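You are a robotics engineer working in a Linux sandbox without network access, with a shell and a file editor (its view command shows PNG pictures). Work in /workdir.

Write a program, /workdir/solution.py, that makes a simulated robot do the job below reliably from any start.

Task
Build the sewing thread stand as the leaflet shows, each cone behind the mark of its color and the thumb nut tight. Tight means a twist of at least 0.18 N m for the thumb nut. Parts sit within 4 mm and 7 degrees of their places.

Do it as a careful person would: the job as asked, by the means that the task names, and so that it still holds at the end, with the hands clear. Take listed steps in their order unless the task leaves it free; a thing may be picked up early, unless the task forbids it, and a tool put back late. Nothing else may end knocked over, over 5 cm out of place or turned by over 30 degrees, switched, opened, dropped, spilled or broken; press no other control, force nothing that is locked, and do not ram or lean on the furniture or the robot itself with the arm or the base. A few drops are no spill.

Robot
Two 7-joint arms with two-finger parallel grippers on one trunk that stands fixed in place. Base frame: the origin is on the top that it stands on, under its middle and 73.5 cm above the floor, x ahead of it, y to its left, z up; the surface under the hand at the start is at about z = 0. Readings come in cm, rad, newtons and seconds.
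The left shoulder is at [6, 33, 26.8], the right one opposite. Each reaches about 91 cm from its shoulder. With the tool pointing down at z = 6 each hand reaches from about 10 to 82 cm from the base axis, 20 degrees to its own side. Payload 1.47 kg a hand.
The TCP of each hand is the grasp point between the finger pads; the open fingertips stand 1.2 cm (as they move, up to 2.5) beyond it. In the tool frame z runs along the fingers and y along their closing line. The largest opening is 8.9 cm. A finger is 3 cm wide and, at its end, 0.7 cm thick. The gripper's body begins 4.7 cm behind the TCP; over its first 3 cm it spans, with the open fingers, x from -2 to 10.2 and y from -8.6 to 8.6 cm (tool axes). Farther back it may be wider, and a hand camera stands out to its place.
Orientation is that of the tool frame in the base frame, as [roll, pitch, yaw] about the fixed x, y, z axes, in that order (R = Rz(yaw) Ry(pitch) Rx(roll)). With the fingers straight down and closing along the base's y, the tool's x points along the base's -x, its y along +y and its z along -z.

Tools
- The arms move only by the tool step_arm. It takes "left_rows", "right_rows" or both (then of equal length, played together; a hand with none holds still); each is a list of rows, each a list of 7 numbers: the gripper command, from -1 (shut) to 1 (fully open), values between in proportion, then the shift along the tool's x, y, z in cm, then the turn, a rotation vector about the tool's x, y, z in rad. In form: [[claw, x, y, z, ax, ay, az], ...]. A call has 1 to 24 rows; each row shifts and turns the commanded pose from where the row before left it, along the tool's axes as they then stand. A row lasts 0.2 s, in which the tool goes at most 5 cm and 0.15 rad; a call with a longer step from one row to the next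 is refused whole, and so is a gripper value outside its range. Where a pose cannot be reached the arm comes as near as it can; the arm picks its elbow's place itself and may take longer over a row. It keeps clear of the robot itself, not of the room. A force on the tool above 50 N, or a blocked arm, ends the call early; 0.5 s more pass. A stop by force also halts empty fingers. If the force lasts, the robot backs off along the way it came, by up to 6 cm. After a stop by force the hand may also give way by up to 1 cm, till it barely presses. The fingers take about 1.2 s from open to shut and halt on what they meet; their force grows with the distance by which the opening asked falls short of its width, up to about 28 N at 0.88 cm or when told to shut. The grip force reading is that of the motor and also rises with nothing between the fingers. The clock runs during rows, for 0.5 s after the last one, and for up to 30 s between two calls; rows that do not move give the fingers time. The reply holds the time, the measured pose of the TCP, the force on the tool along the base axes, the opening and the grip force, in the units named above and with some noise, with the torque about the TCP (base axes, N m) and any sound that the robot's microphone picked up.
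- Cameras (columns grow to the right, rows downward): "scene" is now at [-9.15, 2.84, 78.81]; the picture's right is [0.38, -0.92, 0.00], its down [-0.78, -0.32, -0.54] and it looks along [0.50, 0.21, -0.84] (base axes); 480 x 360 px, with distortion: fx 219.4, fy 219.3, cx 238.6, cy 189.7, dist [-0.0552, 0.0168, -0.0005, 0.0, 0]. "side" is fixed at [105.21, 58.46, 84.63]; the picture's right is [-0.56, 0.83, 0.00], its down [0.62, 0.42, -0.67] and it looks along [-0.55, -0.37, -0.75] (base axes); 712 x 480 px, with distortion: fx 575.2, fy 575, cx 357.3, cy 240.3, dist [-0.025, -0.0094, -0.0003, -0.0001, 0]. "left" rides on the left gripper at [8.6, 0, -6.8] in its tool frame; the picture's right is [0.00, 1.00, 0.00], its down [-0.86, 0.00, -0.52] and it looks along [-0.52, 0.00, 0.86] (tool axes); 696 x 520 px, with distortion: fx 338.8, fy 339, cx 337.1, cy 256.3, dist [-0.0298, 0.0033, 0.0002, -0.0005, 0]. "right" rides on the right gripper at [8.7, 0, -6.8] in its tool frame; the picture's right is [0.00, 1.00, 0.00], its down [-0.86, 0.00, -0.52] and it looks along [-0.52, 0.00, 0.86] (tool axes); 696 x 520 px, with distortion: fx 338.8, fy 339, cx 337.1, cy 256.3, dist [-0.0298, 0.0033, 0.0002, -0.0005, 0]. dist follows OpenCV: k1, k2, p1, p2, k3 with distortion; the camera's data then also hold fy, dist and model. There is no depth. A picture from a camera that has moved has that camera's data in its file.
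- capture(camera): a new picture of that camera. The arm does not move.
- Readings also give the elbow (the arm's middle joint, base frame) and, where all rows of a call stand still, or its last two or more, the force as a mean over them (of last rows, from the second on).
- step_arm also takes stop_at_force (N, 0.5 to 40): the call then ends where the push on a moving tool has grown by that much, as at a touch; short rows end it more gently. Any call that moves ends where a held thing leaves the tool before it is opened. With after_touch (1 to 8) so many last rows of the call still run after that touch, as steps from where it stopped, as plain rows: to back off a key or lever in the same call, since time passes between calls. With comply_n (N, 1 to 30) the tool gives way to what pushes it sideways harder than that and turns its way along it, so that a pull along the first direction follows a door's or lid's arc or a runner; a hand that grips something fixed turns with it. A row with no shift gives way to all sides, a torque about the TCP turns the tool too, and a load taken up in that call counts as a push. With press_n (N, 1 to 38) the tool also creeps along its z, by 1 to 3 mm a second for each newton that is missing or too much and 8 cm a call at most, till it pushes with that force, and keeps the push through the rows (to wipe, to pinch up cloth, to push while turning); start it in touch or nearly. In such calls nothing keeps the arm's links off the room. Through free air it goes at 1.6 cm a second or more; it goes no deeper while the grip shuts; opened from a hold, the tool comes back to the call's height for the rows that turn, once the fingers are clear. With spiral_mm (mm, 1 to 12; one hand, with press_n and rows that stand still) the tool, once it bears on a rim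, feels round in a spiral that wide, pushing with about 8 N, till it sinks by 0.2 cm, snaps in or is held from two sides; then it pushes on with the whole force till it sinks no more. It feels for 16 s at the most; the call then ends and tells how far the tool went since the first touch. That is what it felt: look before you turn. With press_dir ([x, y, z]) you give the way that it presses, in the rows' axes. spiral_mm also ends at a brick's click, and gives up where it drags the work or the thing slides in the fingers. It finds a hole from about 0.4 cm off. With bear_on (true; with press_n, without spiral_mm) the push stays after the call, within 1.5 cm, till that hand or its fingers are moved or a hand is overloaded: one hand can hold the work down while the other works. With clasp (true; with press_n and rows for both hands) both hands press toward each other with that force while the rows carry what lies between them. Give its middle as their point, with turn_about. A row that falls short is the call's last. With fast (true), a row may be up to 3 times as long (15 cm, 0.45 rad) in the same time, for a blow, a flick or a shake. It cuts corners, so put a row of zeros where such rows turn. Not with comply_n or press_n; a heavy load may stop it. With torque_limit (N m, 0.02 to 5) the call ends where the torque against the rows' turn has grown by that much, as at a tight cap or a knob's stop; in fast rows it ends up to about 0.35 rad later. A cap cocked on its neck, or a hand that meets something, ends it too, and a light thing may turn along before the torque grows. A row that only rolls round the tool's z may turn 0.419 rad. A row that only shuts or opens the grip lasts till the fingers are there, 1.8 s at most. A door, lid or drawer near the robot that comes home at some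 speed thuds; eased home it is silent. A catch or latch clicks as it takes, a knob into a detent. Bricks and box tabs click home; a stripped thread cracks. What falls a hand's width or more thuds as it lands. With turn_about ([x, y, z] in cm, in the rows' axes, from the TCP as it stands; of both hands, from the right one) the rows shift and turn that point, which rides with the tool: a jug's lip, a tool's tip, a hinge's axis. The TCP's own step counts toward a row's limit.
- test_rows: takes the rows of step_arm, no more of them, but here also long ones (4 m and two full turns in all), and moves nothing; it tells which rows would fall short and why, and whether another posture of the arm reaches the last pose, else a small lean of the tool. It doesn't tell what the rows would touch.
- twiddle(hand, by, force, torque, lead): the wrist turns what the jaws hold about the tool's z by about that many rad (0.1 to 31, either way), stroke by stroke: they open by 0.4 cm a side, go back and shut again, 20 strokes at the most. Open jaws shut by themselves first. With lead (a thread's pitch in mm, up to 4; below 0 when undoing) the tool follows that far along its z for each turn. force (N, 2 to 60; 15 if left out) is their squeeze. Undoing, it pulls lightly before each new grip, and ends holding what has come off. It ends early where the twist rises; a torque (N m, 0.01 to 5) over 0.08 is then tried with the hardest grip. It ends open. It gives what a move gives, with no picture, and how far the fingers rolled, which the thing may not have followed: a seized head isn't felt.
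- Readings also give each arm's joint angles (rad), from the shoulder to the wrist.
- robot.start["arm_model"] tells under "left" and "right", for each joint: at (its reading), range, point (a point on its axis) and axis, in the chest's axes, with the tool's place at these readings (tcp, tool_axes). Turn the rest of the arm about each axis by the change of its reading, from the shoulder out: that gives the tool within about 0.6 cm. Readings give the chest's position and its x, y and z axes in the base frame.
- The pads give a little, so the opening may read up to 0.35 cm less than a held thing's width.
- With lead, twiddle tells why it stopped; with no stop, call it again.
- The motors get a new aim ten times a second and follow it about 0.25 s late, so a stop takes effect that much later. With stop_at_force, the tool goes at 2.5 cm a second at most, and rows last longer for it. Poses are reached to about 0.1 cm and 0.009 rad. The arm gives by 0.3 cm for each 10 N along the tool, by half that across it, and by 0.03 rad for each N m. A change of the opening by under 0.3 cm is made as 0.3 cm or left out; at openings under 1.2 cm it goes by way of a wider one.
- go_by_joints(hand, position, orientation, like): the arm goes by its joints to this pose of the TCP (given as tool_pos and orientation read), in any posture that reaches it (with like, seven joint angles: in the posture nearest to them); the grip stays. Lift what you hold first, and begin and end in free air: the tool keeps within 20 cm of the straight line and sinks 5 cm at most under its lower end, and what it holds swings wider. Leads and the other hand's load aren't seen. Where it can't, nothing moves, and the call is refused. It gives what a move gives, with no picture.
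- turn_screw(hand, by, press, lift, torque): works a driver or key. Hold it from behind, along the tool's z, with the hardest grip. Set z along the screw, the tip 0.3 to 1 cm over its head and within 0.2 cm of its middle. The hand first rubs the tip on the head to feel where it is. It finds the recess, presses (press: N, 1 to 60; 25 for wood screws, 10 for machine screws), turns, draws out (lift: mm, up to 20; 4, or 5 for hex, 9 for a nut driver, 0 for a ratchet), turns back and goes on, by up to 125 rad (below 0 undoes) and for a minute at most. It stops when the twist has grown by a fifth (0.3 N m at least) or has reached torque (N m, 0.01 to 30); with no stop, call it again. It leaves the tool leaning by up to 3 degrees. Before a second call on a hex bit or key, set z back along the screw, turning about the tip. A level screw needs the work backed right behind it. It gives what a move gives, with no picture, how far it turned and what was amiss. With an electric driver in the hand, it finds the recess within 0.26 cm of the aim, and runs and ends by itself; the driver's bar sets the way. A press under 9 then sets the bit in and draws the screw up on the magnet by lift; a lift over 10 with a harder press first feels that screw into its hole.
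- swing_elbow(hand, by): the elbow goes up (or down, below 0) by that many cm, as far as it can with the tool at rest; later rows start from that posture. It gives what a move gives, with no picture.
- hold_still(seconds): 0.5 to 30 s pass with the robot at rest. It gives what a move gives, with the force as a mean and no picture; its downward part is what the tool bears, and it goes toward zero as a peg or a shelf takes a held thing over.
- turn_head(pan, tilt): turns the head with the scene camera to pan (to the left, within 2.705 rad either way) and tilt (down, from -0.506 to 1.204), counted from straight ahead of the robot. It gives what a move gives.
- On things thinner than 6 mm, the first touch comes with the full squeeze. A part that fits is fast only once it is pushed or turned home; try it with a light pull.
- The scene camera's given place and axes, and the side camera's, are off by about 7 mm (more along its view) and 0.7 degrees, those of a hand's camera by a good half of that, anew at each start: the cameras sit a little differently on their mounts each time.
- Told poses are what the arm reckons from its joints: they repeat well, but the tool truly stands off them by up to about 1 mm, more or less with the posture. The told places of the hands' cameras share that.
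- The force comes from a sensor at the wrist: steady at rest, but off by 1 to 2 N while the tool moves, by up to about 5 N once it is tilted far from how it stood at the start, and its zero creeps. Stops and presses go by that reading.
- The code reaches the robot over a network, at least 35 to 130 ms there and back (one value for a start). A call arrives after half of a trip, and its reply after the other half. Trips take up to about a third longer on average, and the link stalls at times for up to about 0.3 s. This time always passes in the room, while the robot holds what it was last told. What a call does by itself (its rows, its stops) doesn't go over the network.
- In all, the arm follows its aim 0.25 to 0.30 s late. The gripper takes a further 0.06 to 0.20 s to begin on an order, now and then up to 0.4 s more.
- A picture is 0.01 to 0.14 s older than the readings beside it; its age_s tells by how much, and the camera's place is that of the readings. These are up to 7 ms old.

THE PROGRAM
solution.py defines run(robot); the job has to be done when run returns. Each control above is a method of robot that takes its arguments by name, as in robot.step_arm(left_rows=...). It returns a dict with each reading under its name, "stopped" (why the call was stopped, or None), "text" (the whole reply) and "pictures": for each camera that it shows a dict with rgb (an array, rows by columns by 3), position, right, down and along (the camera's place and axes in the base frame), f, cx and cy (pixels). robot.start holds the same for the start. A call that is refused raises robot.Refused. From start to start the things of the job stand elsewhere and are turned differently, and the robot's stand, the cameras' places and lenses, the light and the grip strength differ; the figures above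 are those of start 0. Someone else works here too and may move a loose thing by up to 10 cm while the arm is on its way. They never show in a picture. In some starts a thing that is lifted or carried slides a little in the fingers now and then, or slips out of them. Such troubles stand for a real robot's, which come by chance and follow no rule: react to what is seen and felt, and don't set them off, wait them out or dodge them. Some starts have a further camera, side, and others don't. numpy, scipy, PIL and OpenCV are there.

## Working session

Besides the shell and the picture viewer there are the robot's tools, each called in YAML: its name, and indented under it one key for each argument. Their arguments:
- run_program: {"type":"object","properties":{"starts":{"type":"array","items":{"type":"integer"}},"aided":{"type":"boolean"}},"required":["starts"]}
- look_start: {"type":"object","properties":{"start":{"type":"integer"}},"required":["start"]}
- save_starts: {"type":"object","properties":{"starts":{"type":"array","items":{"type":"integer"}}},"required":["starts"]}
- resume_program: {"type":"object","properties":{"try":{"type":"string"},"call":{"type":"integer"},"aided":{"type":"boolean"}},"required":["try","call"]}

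Start 0 reads:
time_s: 0.0
left_tool_pos: [41.49, 40.28, 28.53]
left_orientation: [-3.141, 0.0, -3.141]
left_ft_force: [-0.1, 0.0, -0.1]
left_moment: [0.01, -0.01, 0.0]
left_finger_gap: 8.88
left_gripper_force: 0.1
left_joint angles: [-0.944, -0.496, 0.609, 2.253, 0.286, 1.318, 2.674]
left_elbow: [2.49, 23.0, 54.59]
right_tool_pos: [39.05, -3.77, 31.61]
right_orientation: [3.142, 0.0, -3.141]
right_ft_force: [-0.1, 0.0, 0.1]
right_moment: [0.0, -0.01, 0.0]
right_finger_gap: 8.88
right_gripper_force: 0.0
right_joint angles: [0.654, -0.131, 0.065, 1.932, 0.007, 1.34, -2.424]
right_elbow: [6.9, -31.9, 56.5]
chest position: [0.01, -0.0, 26.83]
chest axes: [[1.0, 0.0004, 0.0], [-0.0004, 1.0, 0.0], [0.0, 0.0, 1.0]]
head pan, tilt: [0.393, 0.998]
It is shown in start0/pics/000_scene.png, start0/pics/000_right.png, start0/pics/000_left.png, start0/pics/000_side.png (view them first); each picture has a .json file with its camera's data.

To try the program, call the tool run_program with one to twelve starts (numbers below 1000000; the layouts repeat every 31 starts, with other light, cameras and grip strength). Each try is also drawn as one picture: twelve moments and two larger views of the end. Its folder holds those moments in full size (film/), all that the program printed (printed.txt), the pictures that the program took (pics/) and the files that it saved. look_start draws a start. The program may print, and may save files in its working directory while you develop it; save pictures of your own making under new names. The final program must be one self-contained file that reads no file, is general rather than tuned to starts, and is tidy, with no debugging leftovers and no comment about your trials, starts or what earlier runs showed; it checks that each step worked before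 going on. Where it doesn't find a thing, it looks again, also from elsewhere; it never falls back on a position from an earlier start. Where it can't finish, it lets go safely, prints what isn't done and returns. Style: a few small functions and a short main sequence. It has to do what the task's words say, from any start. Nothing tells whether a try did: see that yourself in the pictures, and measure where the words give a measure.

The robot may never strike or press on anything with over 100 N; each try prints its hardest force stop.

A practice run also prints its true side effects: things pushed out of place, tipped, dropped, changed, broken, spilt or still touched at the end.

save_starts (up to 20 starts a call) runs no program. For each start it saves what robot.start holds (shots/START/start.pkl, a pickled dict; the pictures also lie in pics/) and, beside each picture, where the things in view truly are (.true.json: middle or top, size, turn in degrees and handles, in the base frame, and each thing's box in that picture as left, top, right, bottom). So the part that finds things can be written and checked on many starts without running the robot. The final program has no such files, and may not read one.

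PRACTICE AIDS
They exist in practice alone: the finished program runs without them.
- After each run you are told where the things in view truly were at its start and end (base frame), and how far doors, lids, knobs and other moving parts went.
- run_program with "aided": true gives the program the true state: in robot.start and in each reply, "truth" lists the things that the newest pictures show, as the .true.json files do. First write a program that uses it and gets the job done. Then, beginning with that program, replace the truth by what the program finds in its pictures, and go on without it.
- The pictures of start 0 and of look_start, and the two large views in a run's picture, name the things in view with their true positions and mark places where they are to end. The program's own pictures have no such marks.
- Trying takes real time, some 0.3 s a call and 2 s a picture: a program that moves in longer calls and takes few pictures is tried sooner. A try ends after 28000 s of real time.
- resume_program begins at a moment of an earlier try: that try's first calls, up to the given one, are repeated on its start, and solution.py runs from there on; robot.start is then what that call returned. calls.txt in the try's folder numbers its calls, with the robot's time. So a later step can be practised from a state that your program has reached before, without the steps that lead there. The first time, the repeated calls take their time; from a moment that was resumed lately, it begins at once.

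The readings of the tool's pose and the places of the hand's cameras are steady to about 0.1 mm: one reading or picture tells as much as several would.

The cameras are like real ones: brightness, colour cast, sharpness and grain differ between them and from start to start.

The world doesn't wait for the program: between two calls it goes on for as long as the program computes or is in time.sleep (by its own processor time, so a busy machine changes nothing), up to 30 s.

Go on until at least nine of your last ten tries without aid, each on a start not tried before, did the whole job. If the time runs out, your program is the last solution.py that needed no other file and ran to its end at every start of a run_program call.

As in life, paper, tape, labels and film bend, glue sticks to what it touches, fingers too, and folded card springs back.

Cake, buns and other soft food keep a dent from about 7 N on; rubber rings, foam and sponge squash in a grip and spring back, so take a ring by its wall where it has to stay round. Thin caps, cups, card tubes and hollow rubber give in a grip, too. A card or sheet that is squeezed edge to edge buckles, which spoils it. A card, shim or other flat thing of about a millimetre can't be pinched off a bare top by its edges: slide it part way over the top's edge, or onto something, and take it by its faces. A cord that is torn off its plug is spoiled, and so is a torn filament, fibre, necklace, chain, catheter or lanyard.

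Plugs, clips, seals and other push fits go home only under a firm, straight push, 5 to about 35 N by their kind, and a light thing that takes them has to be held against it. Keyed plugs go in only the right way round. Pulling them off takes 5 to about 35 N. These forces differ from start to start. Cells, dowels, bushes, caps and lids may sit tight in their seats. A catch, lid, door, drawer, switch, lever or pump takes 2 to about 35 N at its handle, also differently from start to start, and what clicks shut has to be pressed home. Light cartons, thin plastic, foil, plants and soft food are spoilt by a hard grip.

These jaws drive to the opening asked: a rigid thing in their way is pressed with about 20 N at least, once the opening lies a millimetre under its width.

```bash
cd /workdir; ls -laR . | head -50; for f in start0/pics/*.json; do echo $f; cat $f; echo; done; nproc; free -g; python3 -c "import numpy, scipy, cv2, PIL; print(numpy.__version__, scipy.__version__, cv2.__version__, PIL.__version__)"; python3 --version; pip list 2>/dev/null
```

```text
.:
total 16
drwxr-xr-x  4 agent agent 4096 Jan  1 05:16 .
drwxr-xr-x 22 root  root  4096 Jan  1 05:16 ..
drwxr-xr-x  2 agent agent 4096 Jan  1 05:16 pics
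drwxr-xr-x  3 agent agent 4096 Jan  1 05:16 start0

./pics:
total 8
drwxr-xr-x 2 agent agent 4096 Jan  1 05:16 .
drwxr-xr-x 4 agent agent 4096 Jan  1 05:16 ..

./start0:
total 12
drwxr-xr-x 3 agent agent 4096 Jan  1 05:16 .
drwxr-xr-x 4 agent agent 4096 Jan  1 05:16 ..
drwxr-xr-x 2 agent agent 4096 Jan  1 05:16 pics

./start0/pics:
total 1792
drwxr-xr-x 2 agent agent   4096 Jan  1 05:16 .
drwxr-xr-x 3 agent agent   4096 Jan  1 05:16 ..
-rw-r--r-- 1 agent agent    270 Jan  1  1970 000_left.json
-rw-r--r-- 1 agent agent 448452 Jan  1  1970 000_left.png
-rw-r--r-- 1 agent agent    272 Jan  1  1970 000_right.json
-rw-r--r-- 1 agent agent 588639 Jan  1  1970 000_right.png
-rw-r--r-- 1 agent agent    270 Jan  1  1970 000_scene.json
-rw-r--r-- 1 agent agent 289907 Jan  1  1970 000_scene.png
-rw-r--r-- 1 agent agent    276 Jan  1  1970 000_side.json
-rw-r--r-- 1 agent agent 475831 Jan  1  1970 000_side.png
start0/pics/000_left.json
{"position": [32.82, 40.18, 35.26], "right": [0.0002, 1.0, -0.0019], "down": [0.8555, 0.0008, 0.518], "along": [0.518, -0.0017, -0.8555], "f": 338.8, "cx": 337.1, "cy": 256.3, "fy": 339.0, "dist": [-0.0298, 0.0033, 0.0002, -0.0005, 0], "model": "radial", "age_s": 0.074}
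start0/pics/000_right.json
{"position": [30.43, -3.83, 38.47], "right": [0.0009, 1.0, -0.0021], "down": [0.8549, 0.0003, 0.5187], "along": [0.5187, -0.0022, -0.8549], "f": 338.8, "cx": 337.1, "cy": 256.3, "fy": 339.0, "dist": [-0.0298, 0.0033, 0.0002, -0.0005, 0], "model": "radial", "age_s": 0.073}
start0/pics/000_scene.json
{"position": [-9.15, 2.84, 78.81], "right": [0.3834, -0.9236, 0.0], "down": [-0.7759, -0.3221, -0.5424], "along": [0.5009, 0.2079, -0.8401], "f": 219.4, "cx": 238.6, "cy": 189.7, "fy": 219.3, "dist": [-0.0552, 0.0168, -0.0005, 0.0, 0], "model": "radial", "age_s": 0.069}
start0/pics/000_side.json
{"position": [105.21, 58.46, 84.63], "right": [-0.5598, 0.8286, 0.0], "down": [0.6183, 0.4177, -0.6657], "along": [-0.5516, -0.3727, -0.7462], "f": 575.2, "cx": 357.3, "cy": 240.3, "fy": 575.0, "dist": [-0.025, -0.0094, -0.0003, -0.0001, 0], "model": "radial", "age_s": 0.063}
2
               total        used        free      shared  buff/cache   available
Mem:               3           0           3           0           0           3
Swap:              0           0           0
2.3.5 1.16.1 4.12.0 12.3.0
Python 3.13.15
```

View /workdir/start0/pics/000_scene.png

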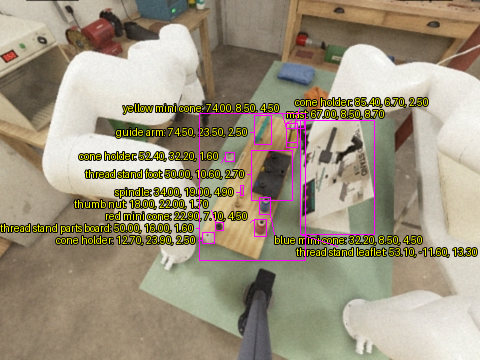

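View /workdir/start0/pics/000_right.png

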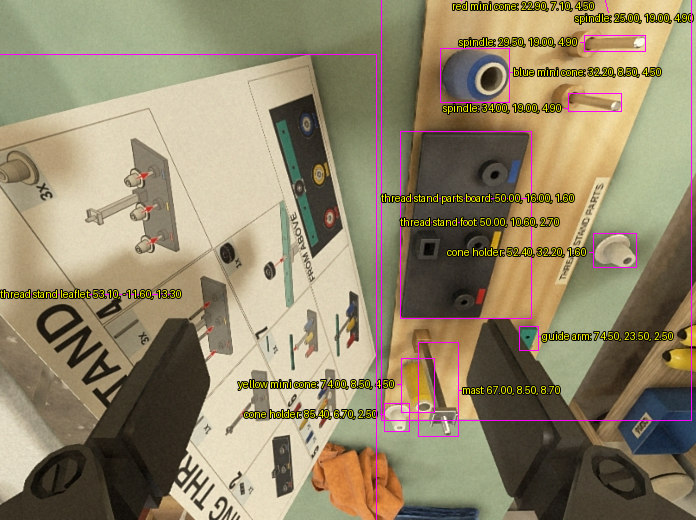

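View /workdir/start0/pics/000_left.png

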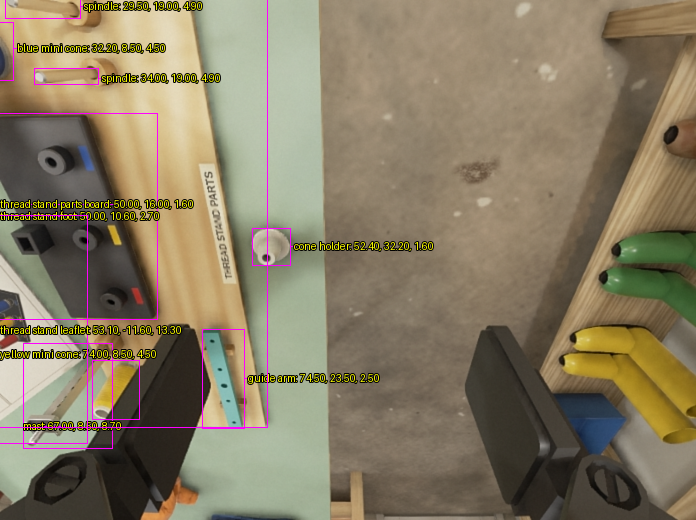

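View /workdir/start0/pics/000_side.png

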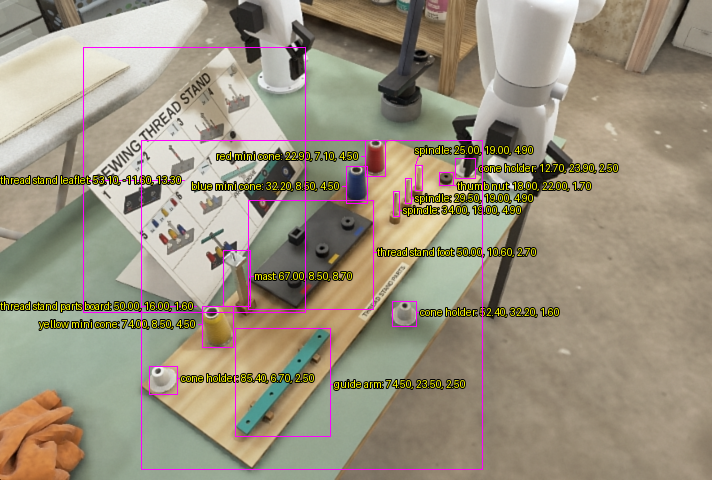

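save_starts:
  starts: [0,1,2,3,4,5,6,7,8,9,10,11,12,13,14,15,16,17,18,19]

```text
shots/0: start.pkl, pics/000_scene.true.json, pics/000_right.true.json, pics/000_left.true.json, pics/000_side.true.json
shots/1: start.pkl, pics/000_scene.true.json, pics/000_right.true.json, pics/000_left.true.json, pics/000_side.true.json
shots/2: start.pkl, pics/000_scene.true.json, pics/000_right.true.json, pics/000_left.true.json, pics/000_side.true.json
shots/3: start.pkl, pics/000_scene.true.json, pics/000_right.true.json, pics/000_left.true.json, pics/000_side.true.json
shots/4: start.pkl, pics/000_scene.true.json, pics/000_right.true.json, pics/000_left.true.json, pics/000_side.true.json
shots/5: start.pkl, pics/000_scene.true.json, pics/000_right.true.json, pics/000_left.true.json, pics/000_side.true.json
shots/6: start.pkl, pics/000_scene.true.json, pics/000_right.true.json, pics/000_left.true.json, pics/000_side.true.json
shots/7: start.pkl, pics/000_scene.true.json, pics/000_right.true.json, pics/000_left.true.json, pics/000_side.true.json
shots/8: start.pkl, pics/000_scene.true.json, pics/000_right.true.json, pics/000_left.true.json, pics/000_side.true.json
shots/9: start.pkl, pics/000_scene.true.json, pics/000_right.true.json, pics/000_left.true.json, pics/000_side.true.json
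shots/10: start.pkl, pics/000_scene.true.json, pics/000_right.true.json, pics/000_left.true.json, pics/000_side.true.json
shots/11: start.pkl, pics/000_scene.true.json, pics/000_right.true.json, pics/000_left.true.json, pics/000_side.true.json
shots/12: start.pkl, pics/000_scene.true.json, pics/000_right.true.json, pics/000_left.true.json, pics/000_side.true.json
shots/13: start.pkl, pics/000_scene.true.json, pics/000_right.true.json, pics/000_left.true.json, pics/000_side.true.json
shots/14: start.pkl, pics/000_scene.true.json, pics/000_right.true.json, pics/000_left.true.json, pics/000_side.true.json
shots/15: start.pkl, pics/000_scene.true.json, pics/000_right.true.json, pics/000_left.true.json, pics/000_side.true.json
shots/16: start.pkl, pics/000_scene.true.json, pics/000_right.true.json, pics/000_left.true.json, pics/000_side.true.json
shots/17: start.pkl, pics/000_scene.true.json, pics/000_right.true.json, pics/000_left.true.json, pics/000_side.true.json
shots/18: start.pkl, pics/000_scene.true.json, pics/000_right.true.json, pics/000_left.true.json, pics/000_side.true.json
shots/19: start.pkl, pics/000_scene.true.json, pics/000_right.true.json, pics/000_left.true.json, pics/000_side.true.json
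```

save_starts:
  starts: [20,21,22,23,24,25,26,27,28,29,30,31,32,33,34,35,36,37,38,39]

```text
shots/20: start.pkl, pics/000_scene.true.json, pics/000_right.true.json, pics/000_left.true.json, pics/000_side.true.json
shots/21: start.pkl, pics/000_scene.true.json, pics/000_right.true.json, pics/000_left.true.json, pics/000_side.true.json
shots/22: start.pkl, pics/000_scene.true.json, pics/000_right.true.json, pics/000_left.true.json, pics/000_side.true.json
shots/23: start.pkl, pics/000_scene.true.json, pics/000_right.true.json, pics/000_left.true.json, pics/000_side.true.json
shots/24: start.pkl, pics/000_scene.true.json, pics/000_right.true.json, pics/000_left.true.json, pics/000_side.true.json
shots/25: start.pkl, pics/000_scene.true.json, pics/000_right.true.json, pics/000_left.true.json, pics/000_side.true.json
shots/26: start.pkl, pics/000_scene.true.json, pics/000_right.true.json, pics/000_left.true.json, pics/000_side.true.json
shots/27: start.pkl, pics/000_scene.true.json, pics/000_right.true.json, pics/000_left.true.json, pics/000_side.true.json
shots/28: start.pkl, pics/000_scene.true.json, pics/000_right.true.json, pics/000_left.true.json, pics/000_side.true.json
shots/29: start.pkl, pics/000_scene.true.json, pics/000_right.true.json, pics/000_left.true.json, pics/000_side.true.json
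shots/30: start.pkl, pics/000_scene.true.json, pics/000_right.true.json, pics/000_left.true.json, pics/000_side.true.json
shots/31: start.pkl, pics/000_scene.true.json, pics/000_right.true.json, pics/000_left.true.json, pics/000_side.true.json
shots/32: start.pkl, pics/000_scene.true.json, pics/000_right.true.json, pics/000_left.true.json, pics/000_side.true.json
shots/33: start.pkl, pics/000_scene.true.json, pics/000_right.true.json, pics/000_left.true.json, pics/000_side.true.json
shots/34: start.pkl, pics/000_scene.true.json, pics/000_right.true.json, pics/000_left.true.json, pics/000_side.true.json
shots/35: start.pkl, pics/000_scene.true.json, pics/000_right.true.json, pics/000_left.true.json, pics/000_side.true.json
shots/36: start.pkl, pics/000_scene.true.json, pics/000_right.true.json, pics/000_left.true.json, pics/000_side.true.json
shots/37: start.pkl, pics/000_scene.true.json, pics/000_right.true.json, pics/000_left.true.json, pics/000_side.true.json
shots/38: start.pkl, pics/000_scene.true.json, pics/000_right.true.json, pics/000_left.true.json, pics/000_side.true.json
shots/39: start.pkl, pics/000_scene.true.json, pics/000_right.true.json, pics/000_left.true.json, pics/000_side.true.json
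```

```bash
cd /workdir; ls -R shots/0; cat shots/0/pics/000_side.true.json; echo; python3 -c "
import pickle
d=pickle.load(open('shots/0/start.pkl','rb'))
for k,v in d.items():
    if k=='pictures':
        for c,p in v.items(): print(c,{kk:(vv if kk!='rgb' else vv.shape) for kk,vv in p.items()})
    else: print(repr(k),':',v)
"
```

```text
shots/0:
pics
start.pkl

shots/0/pics:
000_left.json
000_left.png
000_left.true.json
000_right.json
000_right.png
000_right.true.json
000_scene.json
000_scene.png
000_scene.true.json
000_side.json
000_side.png
000_side.true.json
{"time_s": 0.0, "things": [{"name": "thread stand foot", "centre": [50.0, 10.6, 2.7], "size": [25.0, 11.3, 3.6], "yaw": -180.0, "tilt": 0, "foot_top_z": [0.9, 4.5], "box": [248, 200, 373, 309]}, {"name": "mast", "centre": [67.0, 8.5, 8.7], "size": [2.4, 2.9, 15.5], "yaw": -180.0, "tilt": 0, "foot_top_z": [0.9, 16.4], "box": [223, 250, 250, 306]}, {"name": "spindle", "centre": [34.0, 19.0, 4.9], "size": [0.8, 0.8, 8.0], "yaw": -180.0, "tilt": 0, "foot_top_z": [0.9, 8.9], "box": [393, 191, 399, 216]}, {"name": "cone holder", "centre": [85.4, 6.7, 2.5], "size": [4.4, 4.4, 3.2], "yaw": 123.0, "tilt": 0, "foot_top_z": [0.9, 4.1], "box": [149, 366, 177, 394]}, {"name": "red mini cone", "centre": [22.9, 7.1, 4.5], "size": [4.4, 4.4, 7.1], "yaw": 104.0, "tilt": 0, "foot_top_z": [0.9, 8.0], "box": [365, 140, 385, 176]}, {"name": "spindle", "centre": [29.5, 19.0, 4.9], "size": [0.8, 0.8, 8.0], "yaw": -180.0, "tilt": 0, "foot_top_z": [0.9, 8.9], "box": [405, 178, 411, 203]}, {"name": "cone holder", "centre": [52.4, 32.2, 1.6], "size": [4.4, 4.4, 3.2], "yaw": 78.0, "tilt": 0, "foot_top_z": [0.0, 3.2], "box": [392, 301, 416, 326]}, {"name": "yellow mini cone", "centre": [74.0, 8.5, 4.5], "size": [4.4, 4.4, 7.1], "yaw":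 -180.0, "tilt": 0, "foot_top_z": [0.9, 8.0], "box": [202, 306, 233, 347]}, {"name": "spindle", "centre": [25.0, 19.0, 4.9], "size": [0.8, 0.8, 8.0], "yaw": -180.0, "tilt": 0, "foot_top_z": [0.9, 8.9], "box": [415, 165, 422, 190]}, {"name": "cone holder", "centre": [12.7, 23.9, 2.5], "size": [4.4, 4.4, 3.2], "yaw": -177.0, "tilt": 0, "foot_top_z": [0.9, 4.1], "box": [455, 158, 475, 178]}, {"name": "blue mini cone", "centre": [32.2, 8.5, 4.5], "size": [4.4, 4.4, 7.1], "yaw": -180.0, "tilt": 0, "foot_top_z": [0.9, 8.0], "box": [346, 166, 367, 203]}, {"name": "guide arm", "centre": [74.5, 23.5, 2.5], "size": [21.0, 2.2, 0.8], "yaw": -180.0, "tilt": 0, "foot_top_z": [2.1, 2.9], "box": [235, 328, 330, 436]}, {"name": "thumb nut", "centre": [18.0, 22.0, 1.7], "size": [2.8, 2.8, 1.6], "yaw": -180.0, "tilt": 0, "foot_top_z": [0.9, 2.5], "box": [439, 172, 453, 185]}, {"name": "thread stand leaflet", "centre": [53.1, -11.6, 13.3], "size": [42.0, 19.3, 26.5], "yaw": -168.0, "tilt": 0, "foot_top_z": [0.0, 26.5], "box": [83, 47, 305, 312]}, {"name": "thread stand parts board", "centre": [50.0, 16.0, 1.6], "size": [76.0, 23.5, 3.1], "yaw": -180.0, "tilt": 0, "foot_top_z": [0.0, 3.1], "box": [141, 140, 482, 469]}]}
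'stopped' : None
'text' : time_s: 0.0
left_tool_pos: [41.49, 40.28, 28.53]
left_orientation: [-3.141, 0.0, -3.141]
left_ft_force: [-0.1, 0.0, -0.1]
left_moment: [0.01, -0.01, 0.0]
left_finger_gap: 8.88
left_gripper_force: 0.1
left_joint angles: [-0.944, -0.496, 0.609, 2.253, 0.286, 1.318, 2.674]
left_elbow: [2.49, 23.0, 54.59]
right_tool_pos: [39.05, -3.77, 31.61]
right_orientation: [3.142, 0.0, -3.141]
right_ft_force: [-0.1, 0.0, 0.1]
right_moment: [0.0, -0.01, 0.0]
right_finger_gap: 8.88
right_gripper_force: 0.0
right_joint angles: [0.654, -0.131, 0.065, 1.932, 0.007, 1.34, -2.424]
right_elbow: [6.9, -31.9, 56.5]
chest position: [0.01, -0.0, 26.83]
chest axes: [[1.0, 0.0004, 0.0], [-0.0004, 1.0, 0.0], [0.0, 0.0, 1.0]]
head pan, tilt: [0.393, 0.998]
'time_s' : 0.0
'left_tool_pos' : [41.49, 40.28, 28.53]
'left_orientation' : [-3.141, 0.0, -3.141]
'left_ft_force' : [-0.1, 0.0, -0.1]
'left_moment' : [0.01, -0.01, 0.0]
'left_finger_gap' : 8.88
'left_gripper_force' : 0.1
'left_joint angles' : [-0.944, -0.496, 0.609, 2.253, 0.286, 1.318, 2.674]
'left_elbow' : [2.49, 23.0, 54.59]
'right_tool_pos' : [39.05, -3.77, 31.61]
'right_orientation' : [3.142, 0.0, -3.141]
'right_ft_force' : [-0.1, 0.0, 0.1]
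'right_moment' : [0.0, -0.01, 0.0]
'right_finger_gap' : 8.88
'right_gripper_force' : 0.0
'right_joint angles' : [0.654, -0.131, 0.065, 1.932, 0.007, 1.34, -2.424]
'right_elbow' : [6.9, -31.9, 56.5]
'chest position' : [0.01, -0.0, 26.83]
'chest axes' : [[1.0, 0.0004, 0.0], [-0.0004, 1.0, 0.0], [0.0, 0.0, 1.0]]
'head pan, tilt' : [0.393, 0.998]
scene {'position': array([-9.15,  2.84, 78.81]), 'right': array([ 0.3834, -0.9236,  0.    ]), 'down': array([-0.7759, -0.3221, -0.5424]), 'along': array([ 0.5009,  0.2079, -0.8401]), 'f': 219.4, 'cx': 238.6, 'cy': 189.7, 'fy': 219.3, 'dist': array([-0.0552,  0.0168, -0.0005,  0.    ,  0.    ]), 'model': 'radial', 'age_s': 0.069, 'rgb': (360, 480, 3)}
right {'position': array([30.43, -3.83, 38.47]), 'right': array([ 9.0e-04,  1.0e+00, -2.1e-03]), 'down': array([8.549e-01, 3.000e-04, 5.187e-01]), 'along': array([ 0.5187, -0.0022, -0.8549]), 'f': 338.8, 'cx': 337.1, 'cy': 256.3, 'fy': 339.0, 'dist': array([-0.0298,  0.0033,  0.0002, -0.0005,  0.    ]), 'model': 'radial', 'age_s': 0.073, 'rgb': (520, 696, 3)}
left {'position': array([32.82, 40.18, 35.26]), 'right': array([ 2.0e-04,  1.0e+00, -1.9e-03]), 'down': array([8.555e-01, 8.000e-04, 5.180e-01]), 'along': array([ 0.518 , -0.0017, -0.8555]), 'f': 338.8, 'cx': 337.1, 'cy': 256.3, 'fy': 339.0, 'dist': array([-0.0298,  0.0033,  0.0002, -0.0005,  0.    ]), 'model': 'radial', 'age_s': 0.074, 'rgb': (520, 696, 3)}
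side {'position': array([105.21,  58.46,  84.63]), 'right': array([-0.5598,  0.8286,  0.    ]), 'down': array([ 0.6183,  0.4177, -0.6657]), 'along': array([-0.5516, -0.3727, -0.7462]), 'f': 575.2, 'cx': 357.3, 'cy': 240.3, 'fy': 575.0, 'dist': array([-0.025 , -0.0094, -0.0003, -0.0001,  0.    ]), 'model': 'radial', 'age_s': 0.063, 'rgb': (480, 712, 3)}
'arm_model' : {'left': {'at': [-0.94457, -0.4962, 0.60929, 2.2527, 0.28554, 1.31737, 2.67419], 'range': [[-3.05433, 3.05433], [-2.02458, 2.05949], [-3.05433, 3.05433], [-0.05236, 3.15905], [-3.05433, 3.05433], [-1.65806, 3.10669], [-3.05433, 3.05433]], 'point': [[6.0, 33.0, 0.0], [6.0, 33.0, 0.0], [-2.18, 21.7, 25.77], [2.48, 23.01, 27.82], [34.72, 36.84, 26.41], [34.72, 36.84, 26.41], [41.5, 40.27, 16.71]], 'axis': [[0.0, 0.0, -1.0], [-0.8102, 0.5861, 0.0], [0.279, 0.3857, -0.8794], [-0.3694, 0.8884, 0.2724], [-0.864, -0.4363, 0.2512], [-0.4508, 0.8926, -0.0002], [0.0003, 0.0004, 1.0]], 'slides': [False, False, False, False, False, False, False], 'tcp': [41.5, 40.26, 1.73], 'tool_axes': [[-1.0, -0.0003, 0.0003], [-0.0003, 1.0, -0.0004], [-0.0003, -0.0004, -1.0]]}, 'right': {'at': [0.65502, -0.1316, 0.06423, 1.93138, 0.00768, 1.34129, -2.42374], 'range': [[-3.05433, 3.05433], [-2.02458, 2.05949], [-3.05433, 3.05433], [-0.05236, 3.15905], [-3.05433, 3.05433], [-1.65806, 3.10669], [-3.05433, 3.05433]], 'point': [[6.0, -33.0, 0.0], [6.0, -33.0, 0.0], [2.95, -35.34, 29.05], [6.87, -31.91, 29.74], [33.3, -8.79, 29.5], [33.3, -8.79, 29.5], [39.03, -3.8, 19.8]], 'axis': [[0.0, 0.0, 1.0], [-0.6092, 0.7931, 0.0], [-0.104, -0.0799, 0.9914], [-0.6584, 0.7526, -0.0084], [0.7342, 0.6398, -0.2273], [-0.6571, 0.7538, -0.0009], [0.0008, -0.0005, -1.0]], 'slides': [False, False, False, False, False, False, False], 'tcp': [39.04, -3.81, 4.82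], 'tool_axes': [[-1.0, 0.0009, -0.0008], [0.0009, 1.0, -0.0005], [0.0008, -0.0005, -1.0]]}}
```

```bash
cd /workdir; cat > lay.py <<'E'
import json,glob,pickle,sys
def things(s):
    T={}
    for f in sorted(glob.glob(f'shots/{s}/pics/*.true.json')):
        for t in json.load(open(f))['things']:
            T[(t['name'],tuple(t['centre']))]=t
    return list(T.values())
if __name__=='__main__':
  for s in range(int(sys.argv[1]),int(sys.argv[2])):
    d=pickle.load(open(f'shots/{s}/start.pkl','rb'))
    print('==',s,list(d['pictures']),'L',d['left_tool_pos'],'R',d['right_tool_pos'],'chest',d['chest position'],d['chest axes'][0],d['head pan, tilt'])
    for t in sorted(things(s),key=lambda t:t['name']):
        print('   ',t['name'][-14:],t['centre'],t['size'],t['yaw'],t['tilt'] or '',t['foot_top_z'])
E
python3 lay.py 1 5
```

```text
== 1 ['scene', 'right', 'left', 'side'] L [22.92, 69.31, 35.36] R [46.35, -0.06, 26.61] chest [-0.01, -0.01, 26.8] [1.0, 0.0, 0.0] [0.431, 1.03]
    blue mini cone [34.2, 7.7, 4.5] [4.4, 4.4, 7.1] 85.0  [0.9, 8.0]
    cone holder [56.1, 24.7, 2.5] [4.4, 4.4, 3.2] 34.0  [0.9, 4.1]
    cone holder [79.6, 20.0, 2.5] [4.4, 4.4, 3.2] 30.0  [0.9, 4.1]
    cone holder [9.8, 16.9, 1.6] [4.4, 4.4, 3.2] -76.0  [0.0, 3.2]
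    guide arm [75.1, 27.0, 2.5] [21.0, 2.2, 0.8] -176.0  [2.1, 2.9]
    mast [68.6, 11.5, 8.7] [2.4, 2.9, 15.5] -176.0  [0.9, 16.4]
    red mini cone [23.6, 9.3, 4.5] [4.4, 4.4, 7.1] 130.0  [0.9, 8.0]
    spindle [35.0, 19.8, 4.9] [0.8, 0.8, 8.0] -176.0  [0.9, 8.9]
    spindle [30.5, 19.5, 4.9] [0.8, 0.8, 8.0] -176.0  [0.9, 8.9]
    spindle [26.0, 19.2, 4.9] [0.8, 0.8, 8.0] -176.0  [0.9, 8.9]
    ead stand foot [51.5, 12.4, 2.7] [25.0, 11.3, 3.6] -176.0  [0.9, 4.5]
     stand leaflet [52.2, -11.5, 13.3] [42.0, 19.3, 26.5] 179.0  [0.0, 26.5]
    nd parts board [51.1, 17.9, 1.6] [76.0, 23.5, 3.1] -176.0  [0.0, 3.1]
    thumb nut [18.8, 21.7, 1.7] [2.8, 2.8, 1.6] -176.0  [0.9, 2.5]
    llow mini cone [79.9, 13.0, 4.5] [4.4, 4.4, 7.1] -104.0  [0.9, 8.0]
== 2 ['scene', 'right', 'left', 'side'] L [44.77, 44.95, 25.3] R [50.66, -1.49, 26.73] chest [-0.01, 0.02, 26.8] [1.0, 0.0, 0.0] [0.192, 0.977]
    blue mini cone [35.3, 6.7, 4.5] [4.4, 4.4, 7.1] 175.0  [0.9, 8.0]
    cone holder [67.8, 33.1, 1.6] [4.4, 4.4, 3.2] 88.0  [0.0, 3.2]
    cone holder [36.4, 32.6, 1.6] [4.4, 4.4, 3.2] 171.0  [0.0, 3.2]
    cone holder [18.3, 8.9, 2.5] [4.4, 4.4, 3.2] -115.0  [0.9, 4.1]
    guide arm [76.1, 22.2, 2.5] [21.0, 2.2, 0.8] 180.0  [2.1, 2.9]
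    mast [68.5, 7.2, 8.7] [2.4, 2.9, 15.5] 180.0  [0.9, 16.4]
    red mini cone [26.0, 7.4, 4.5] [4.4, 4.4, 7.1] 180.0  [0.9, 8.0]
    spindle [35.6, 17.9, 4.9] [0.8, 0.8, 8.0] 180.0  [0.9, 8.9]
    spindle [31.1, 17.9, 4.9] [0.8, 0.8, 8.0] 180.0  [0.9, 8.9]
    spindle [26.6, 17.9, 4.9] [0.8, 0.8, 8.0] 180.0  [0.9, 8.9]
    ead stand foot [51.5, 9.4, 2.7] [25.0, 11.3, 3.6] 180.0  [0.9, 4.5]
     stand leaflet [49.0, -10.2, 13.3] [42.0, 19.3, 26.5] -179.0  [0.0, 26.5]
    nd parts board [51.5, 14.8, 1.6] [76.0, 23.5, 3.1] 180.0  [0.0, 3.1]
    thumb nut [19.6, 20.9, 1.7] [2.8, 2.8, 1.6] 180.0  [0.9, 2.5]
    llow mini cone [75.5, 7.2, 4.5] [4.4, 4.4, 7.1] 180.0  [0.9, 8.0]
== 3 ['scene', 'right', 'left', 'side'] L [41.63, 33.89, 30.88] R [38.86, -4.72, 32.06] chest [-0.01, 0.01, 26.78] [1.0, 0.0004, 0.0] [0.272, 1.037]
    blue mini cone [33.5, 9.5, 4.5] [4.4, 4.4, 7.1] 177.0  [0.9, 8.0]
    cone holder [86.1, 7.6, 2.5] [4.4, 4.4, 3.2] 149.0  [0.9, 4.1]
    cone holder [61.0, 25.0, 2.5] [4.4, 4.4, 3.2] -60.0  [0.9, 4.1]
    cone holder [4.1, 15.1, 1.6] [4.4, 4.4, 3.2] 77.0  [0.0, 3.2]
    guide arm [76.5, 22.6, 2.5] [21.0, 2.2, 0.8] 177.0  [2.1, 2.9]
    mast [68.3, 7.9, 8.7] [2.4, 2.9, 15.5] 177.0  [0.9, 16.4]
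    red mini cone [23.5, 8.6, 4.5] [4.4, 4.4, 7.1] 179.0  [0.9, 8.0]
    spindle [35.8, 19.9, 4.9] [0.8, 0.8, 8.0] 177.0  [0.9, 8.9]
    spindle [31.3, 20.1, 4.9] [0.8, 0.8, 8.0] 177.0  [0.9, 8.9]
    spindle [26.8, 20.3, 4.9] [0.8, 0.8, 8.0] 177.0  [0.9, 8.9]
    ead stand foot [51.4, 10.8, 2.7] [25.0, 11.3, 3.6] 177.0  [0.9, 4.5]
     stand leaflet [50.7, -10.7, 13.3] [42.0, 19.3, 26.5] 178.0  [0.0, 26.5]
    nd parts board [51.7, 16.2, 1.6] [76.0, 23.5, 3.1] 177.0  [0.0, 3.1]
    thumb nut [21.4, 25.0, 1.7] [2.8, 2.8, 1.6] 0.0  [0.9, 2.5]
    llow mini cone [75.3, 7.6, 4.5] [4.4, 4.4, 7.1] 177.0  [0.9, 8.0]
== 4 ['scene', 'right', 'left', 'side'] L [45.87, 44.57, 27.89] R [46.02, -4.99, 27.14] chest [0.0, 0.02, 26.83] [1.0, 0.0004, 0.0] [0.389, 0.988]
    blue mini cone [32.2, 8.5, 4.5] [4.4, 4.4, 7.1] -180.0  [0.9, 8.0]
    cone holder [86.6, 9.8, 2.5] [4.4, 4.4, 3.2] -11.0  [0.9, 4.1]
    cone holder [70.6, 29.0, 2.2] [4.4, 4.4, 3.2] 165.0 19 [-0.2, 4.5]
    cone holder [36.6, 32.2, 1.6] [4.4, 4.4, 3.2] -28.0  [0.0, 3.2]
    guide arm [74.5, 23.5, 2.5] [21.0, 2.2, 0.8] -180.0  [2.1, 2.9]
    mast [67.0, 8.5, 8.7] [2.4, 2.9, 15.5] -180.0  [0.9, 16.4]
    red mini cone [24.5, 8.5, 4.5] [4.4, 4.4, 7.1] -180.0  [0.9, 8.0]
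    spindle [34.0, 19.0, 4.9] [0.8, 0.8, 8.0] -180.0  [0.9, 8.9]
    spindle [29.5, 19.0, 4.9] [0.8, 0.8, 8.0] -180.0  [0.9, 8.9]
    spindle [25.0, 19.0, 4.9] [0.8, 0.8, 8.0] -180.0  [0.9, 8.9]
    ead stand foot [50.0, 10.6, 2.7] [25.0, 11.3, 3.6] -180.0  [0.9, 4.5]
     stand leaflet [51.5, -10.7, 13.3] [42.0, 19.3, 26.5] -174.0  [0.0, 26.5]
    nd parts board [50.0, 16.0, 1.6] [76.0, 23.5, 3.1] -180.0  [0.0, 3.1]
    thumb nut [16.3, 16.9, 1.7] [2.8, 2.8, 1.6] 162.0  [0.9, 2.5]
    llow mini cone [78.8, 10.1, 4.5] [4.4, 4.4, 7.1] -39.0  [0.9, 8.0]
```

```bash
cd /workdir; python3 -c "
import cv2,numpy as np,os
ims=[]
for s in range(12):
    f=f'shots/{s}/pics/000_side.png'
    im=cv2.imread(f)
    print(s,None if im is None else im.shape, cv2.imread(f'shots/{s}/pics/000_scene.png').shape, cv2.imread(f'shots/{s}/pics/000_left.png').shape)
    ims.append(cv2.resize(im,(534,360)))
cv2.imwrite('/tmp/m.png',np.vstack([np.hstack(ims[i:i+3]) for i in range(0,12,3)]))
"
```

```text
0 (480, 712, 3) (360, 480, 3) (520, 696, 3)
1 (480, 712, 3) (360, 480, 3) (520, 696, 3)
2 (480, 712, 3) (360, 480, 3) (520, 696, 3)
3 (480, 712, 3) (360, 480, 3) (520, 696, 3)
4 (480, 712, 3) (360, 480, 3) (520, 696, 3)
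5 (480, 712, 3) (360, 480, 3) (520, 696, 3)
6 (480, 712, 3) (360, 480, 3) (520, 696, 3)
7 (480, 712, 3) (360, 480, 3) (520, 696, 3)
8 (480, 712, 3) (360, 480, 3) (520, 696, 3)
9 (480, 712, 3) (360, 480, 3) (520, 696, 3)
10 (480, 712, 3) (360, 480, 3) (520, 696, 3)
11 (480, 712, 3) (360, 480, 3) (520, 696, 3)
```

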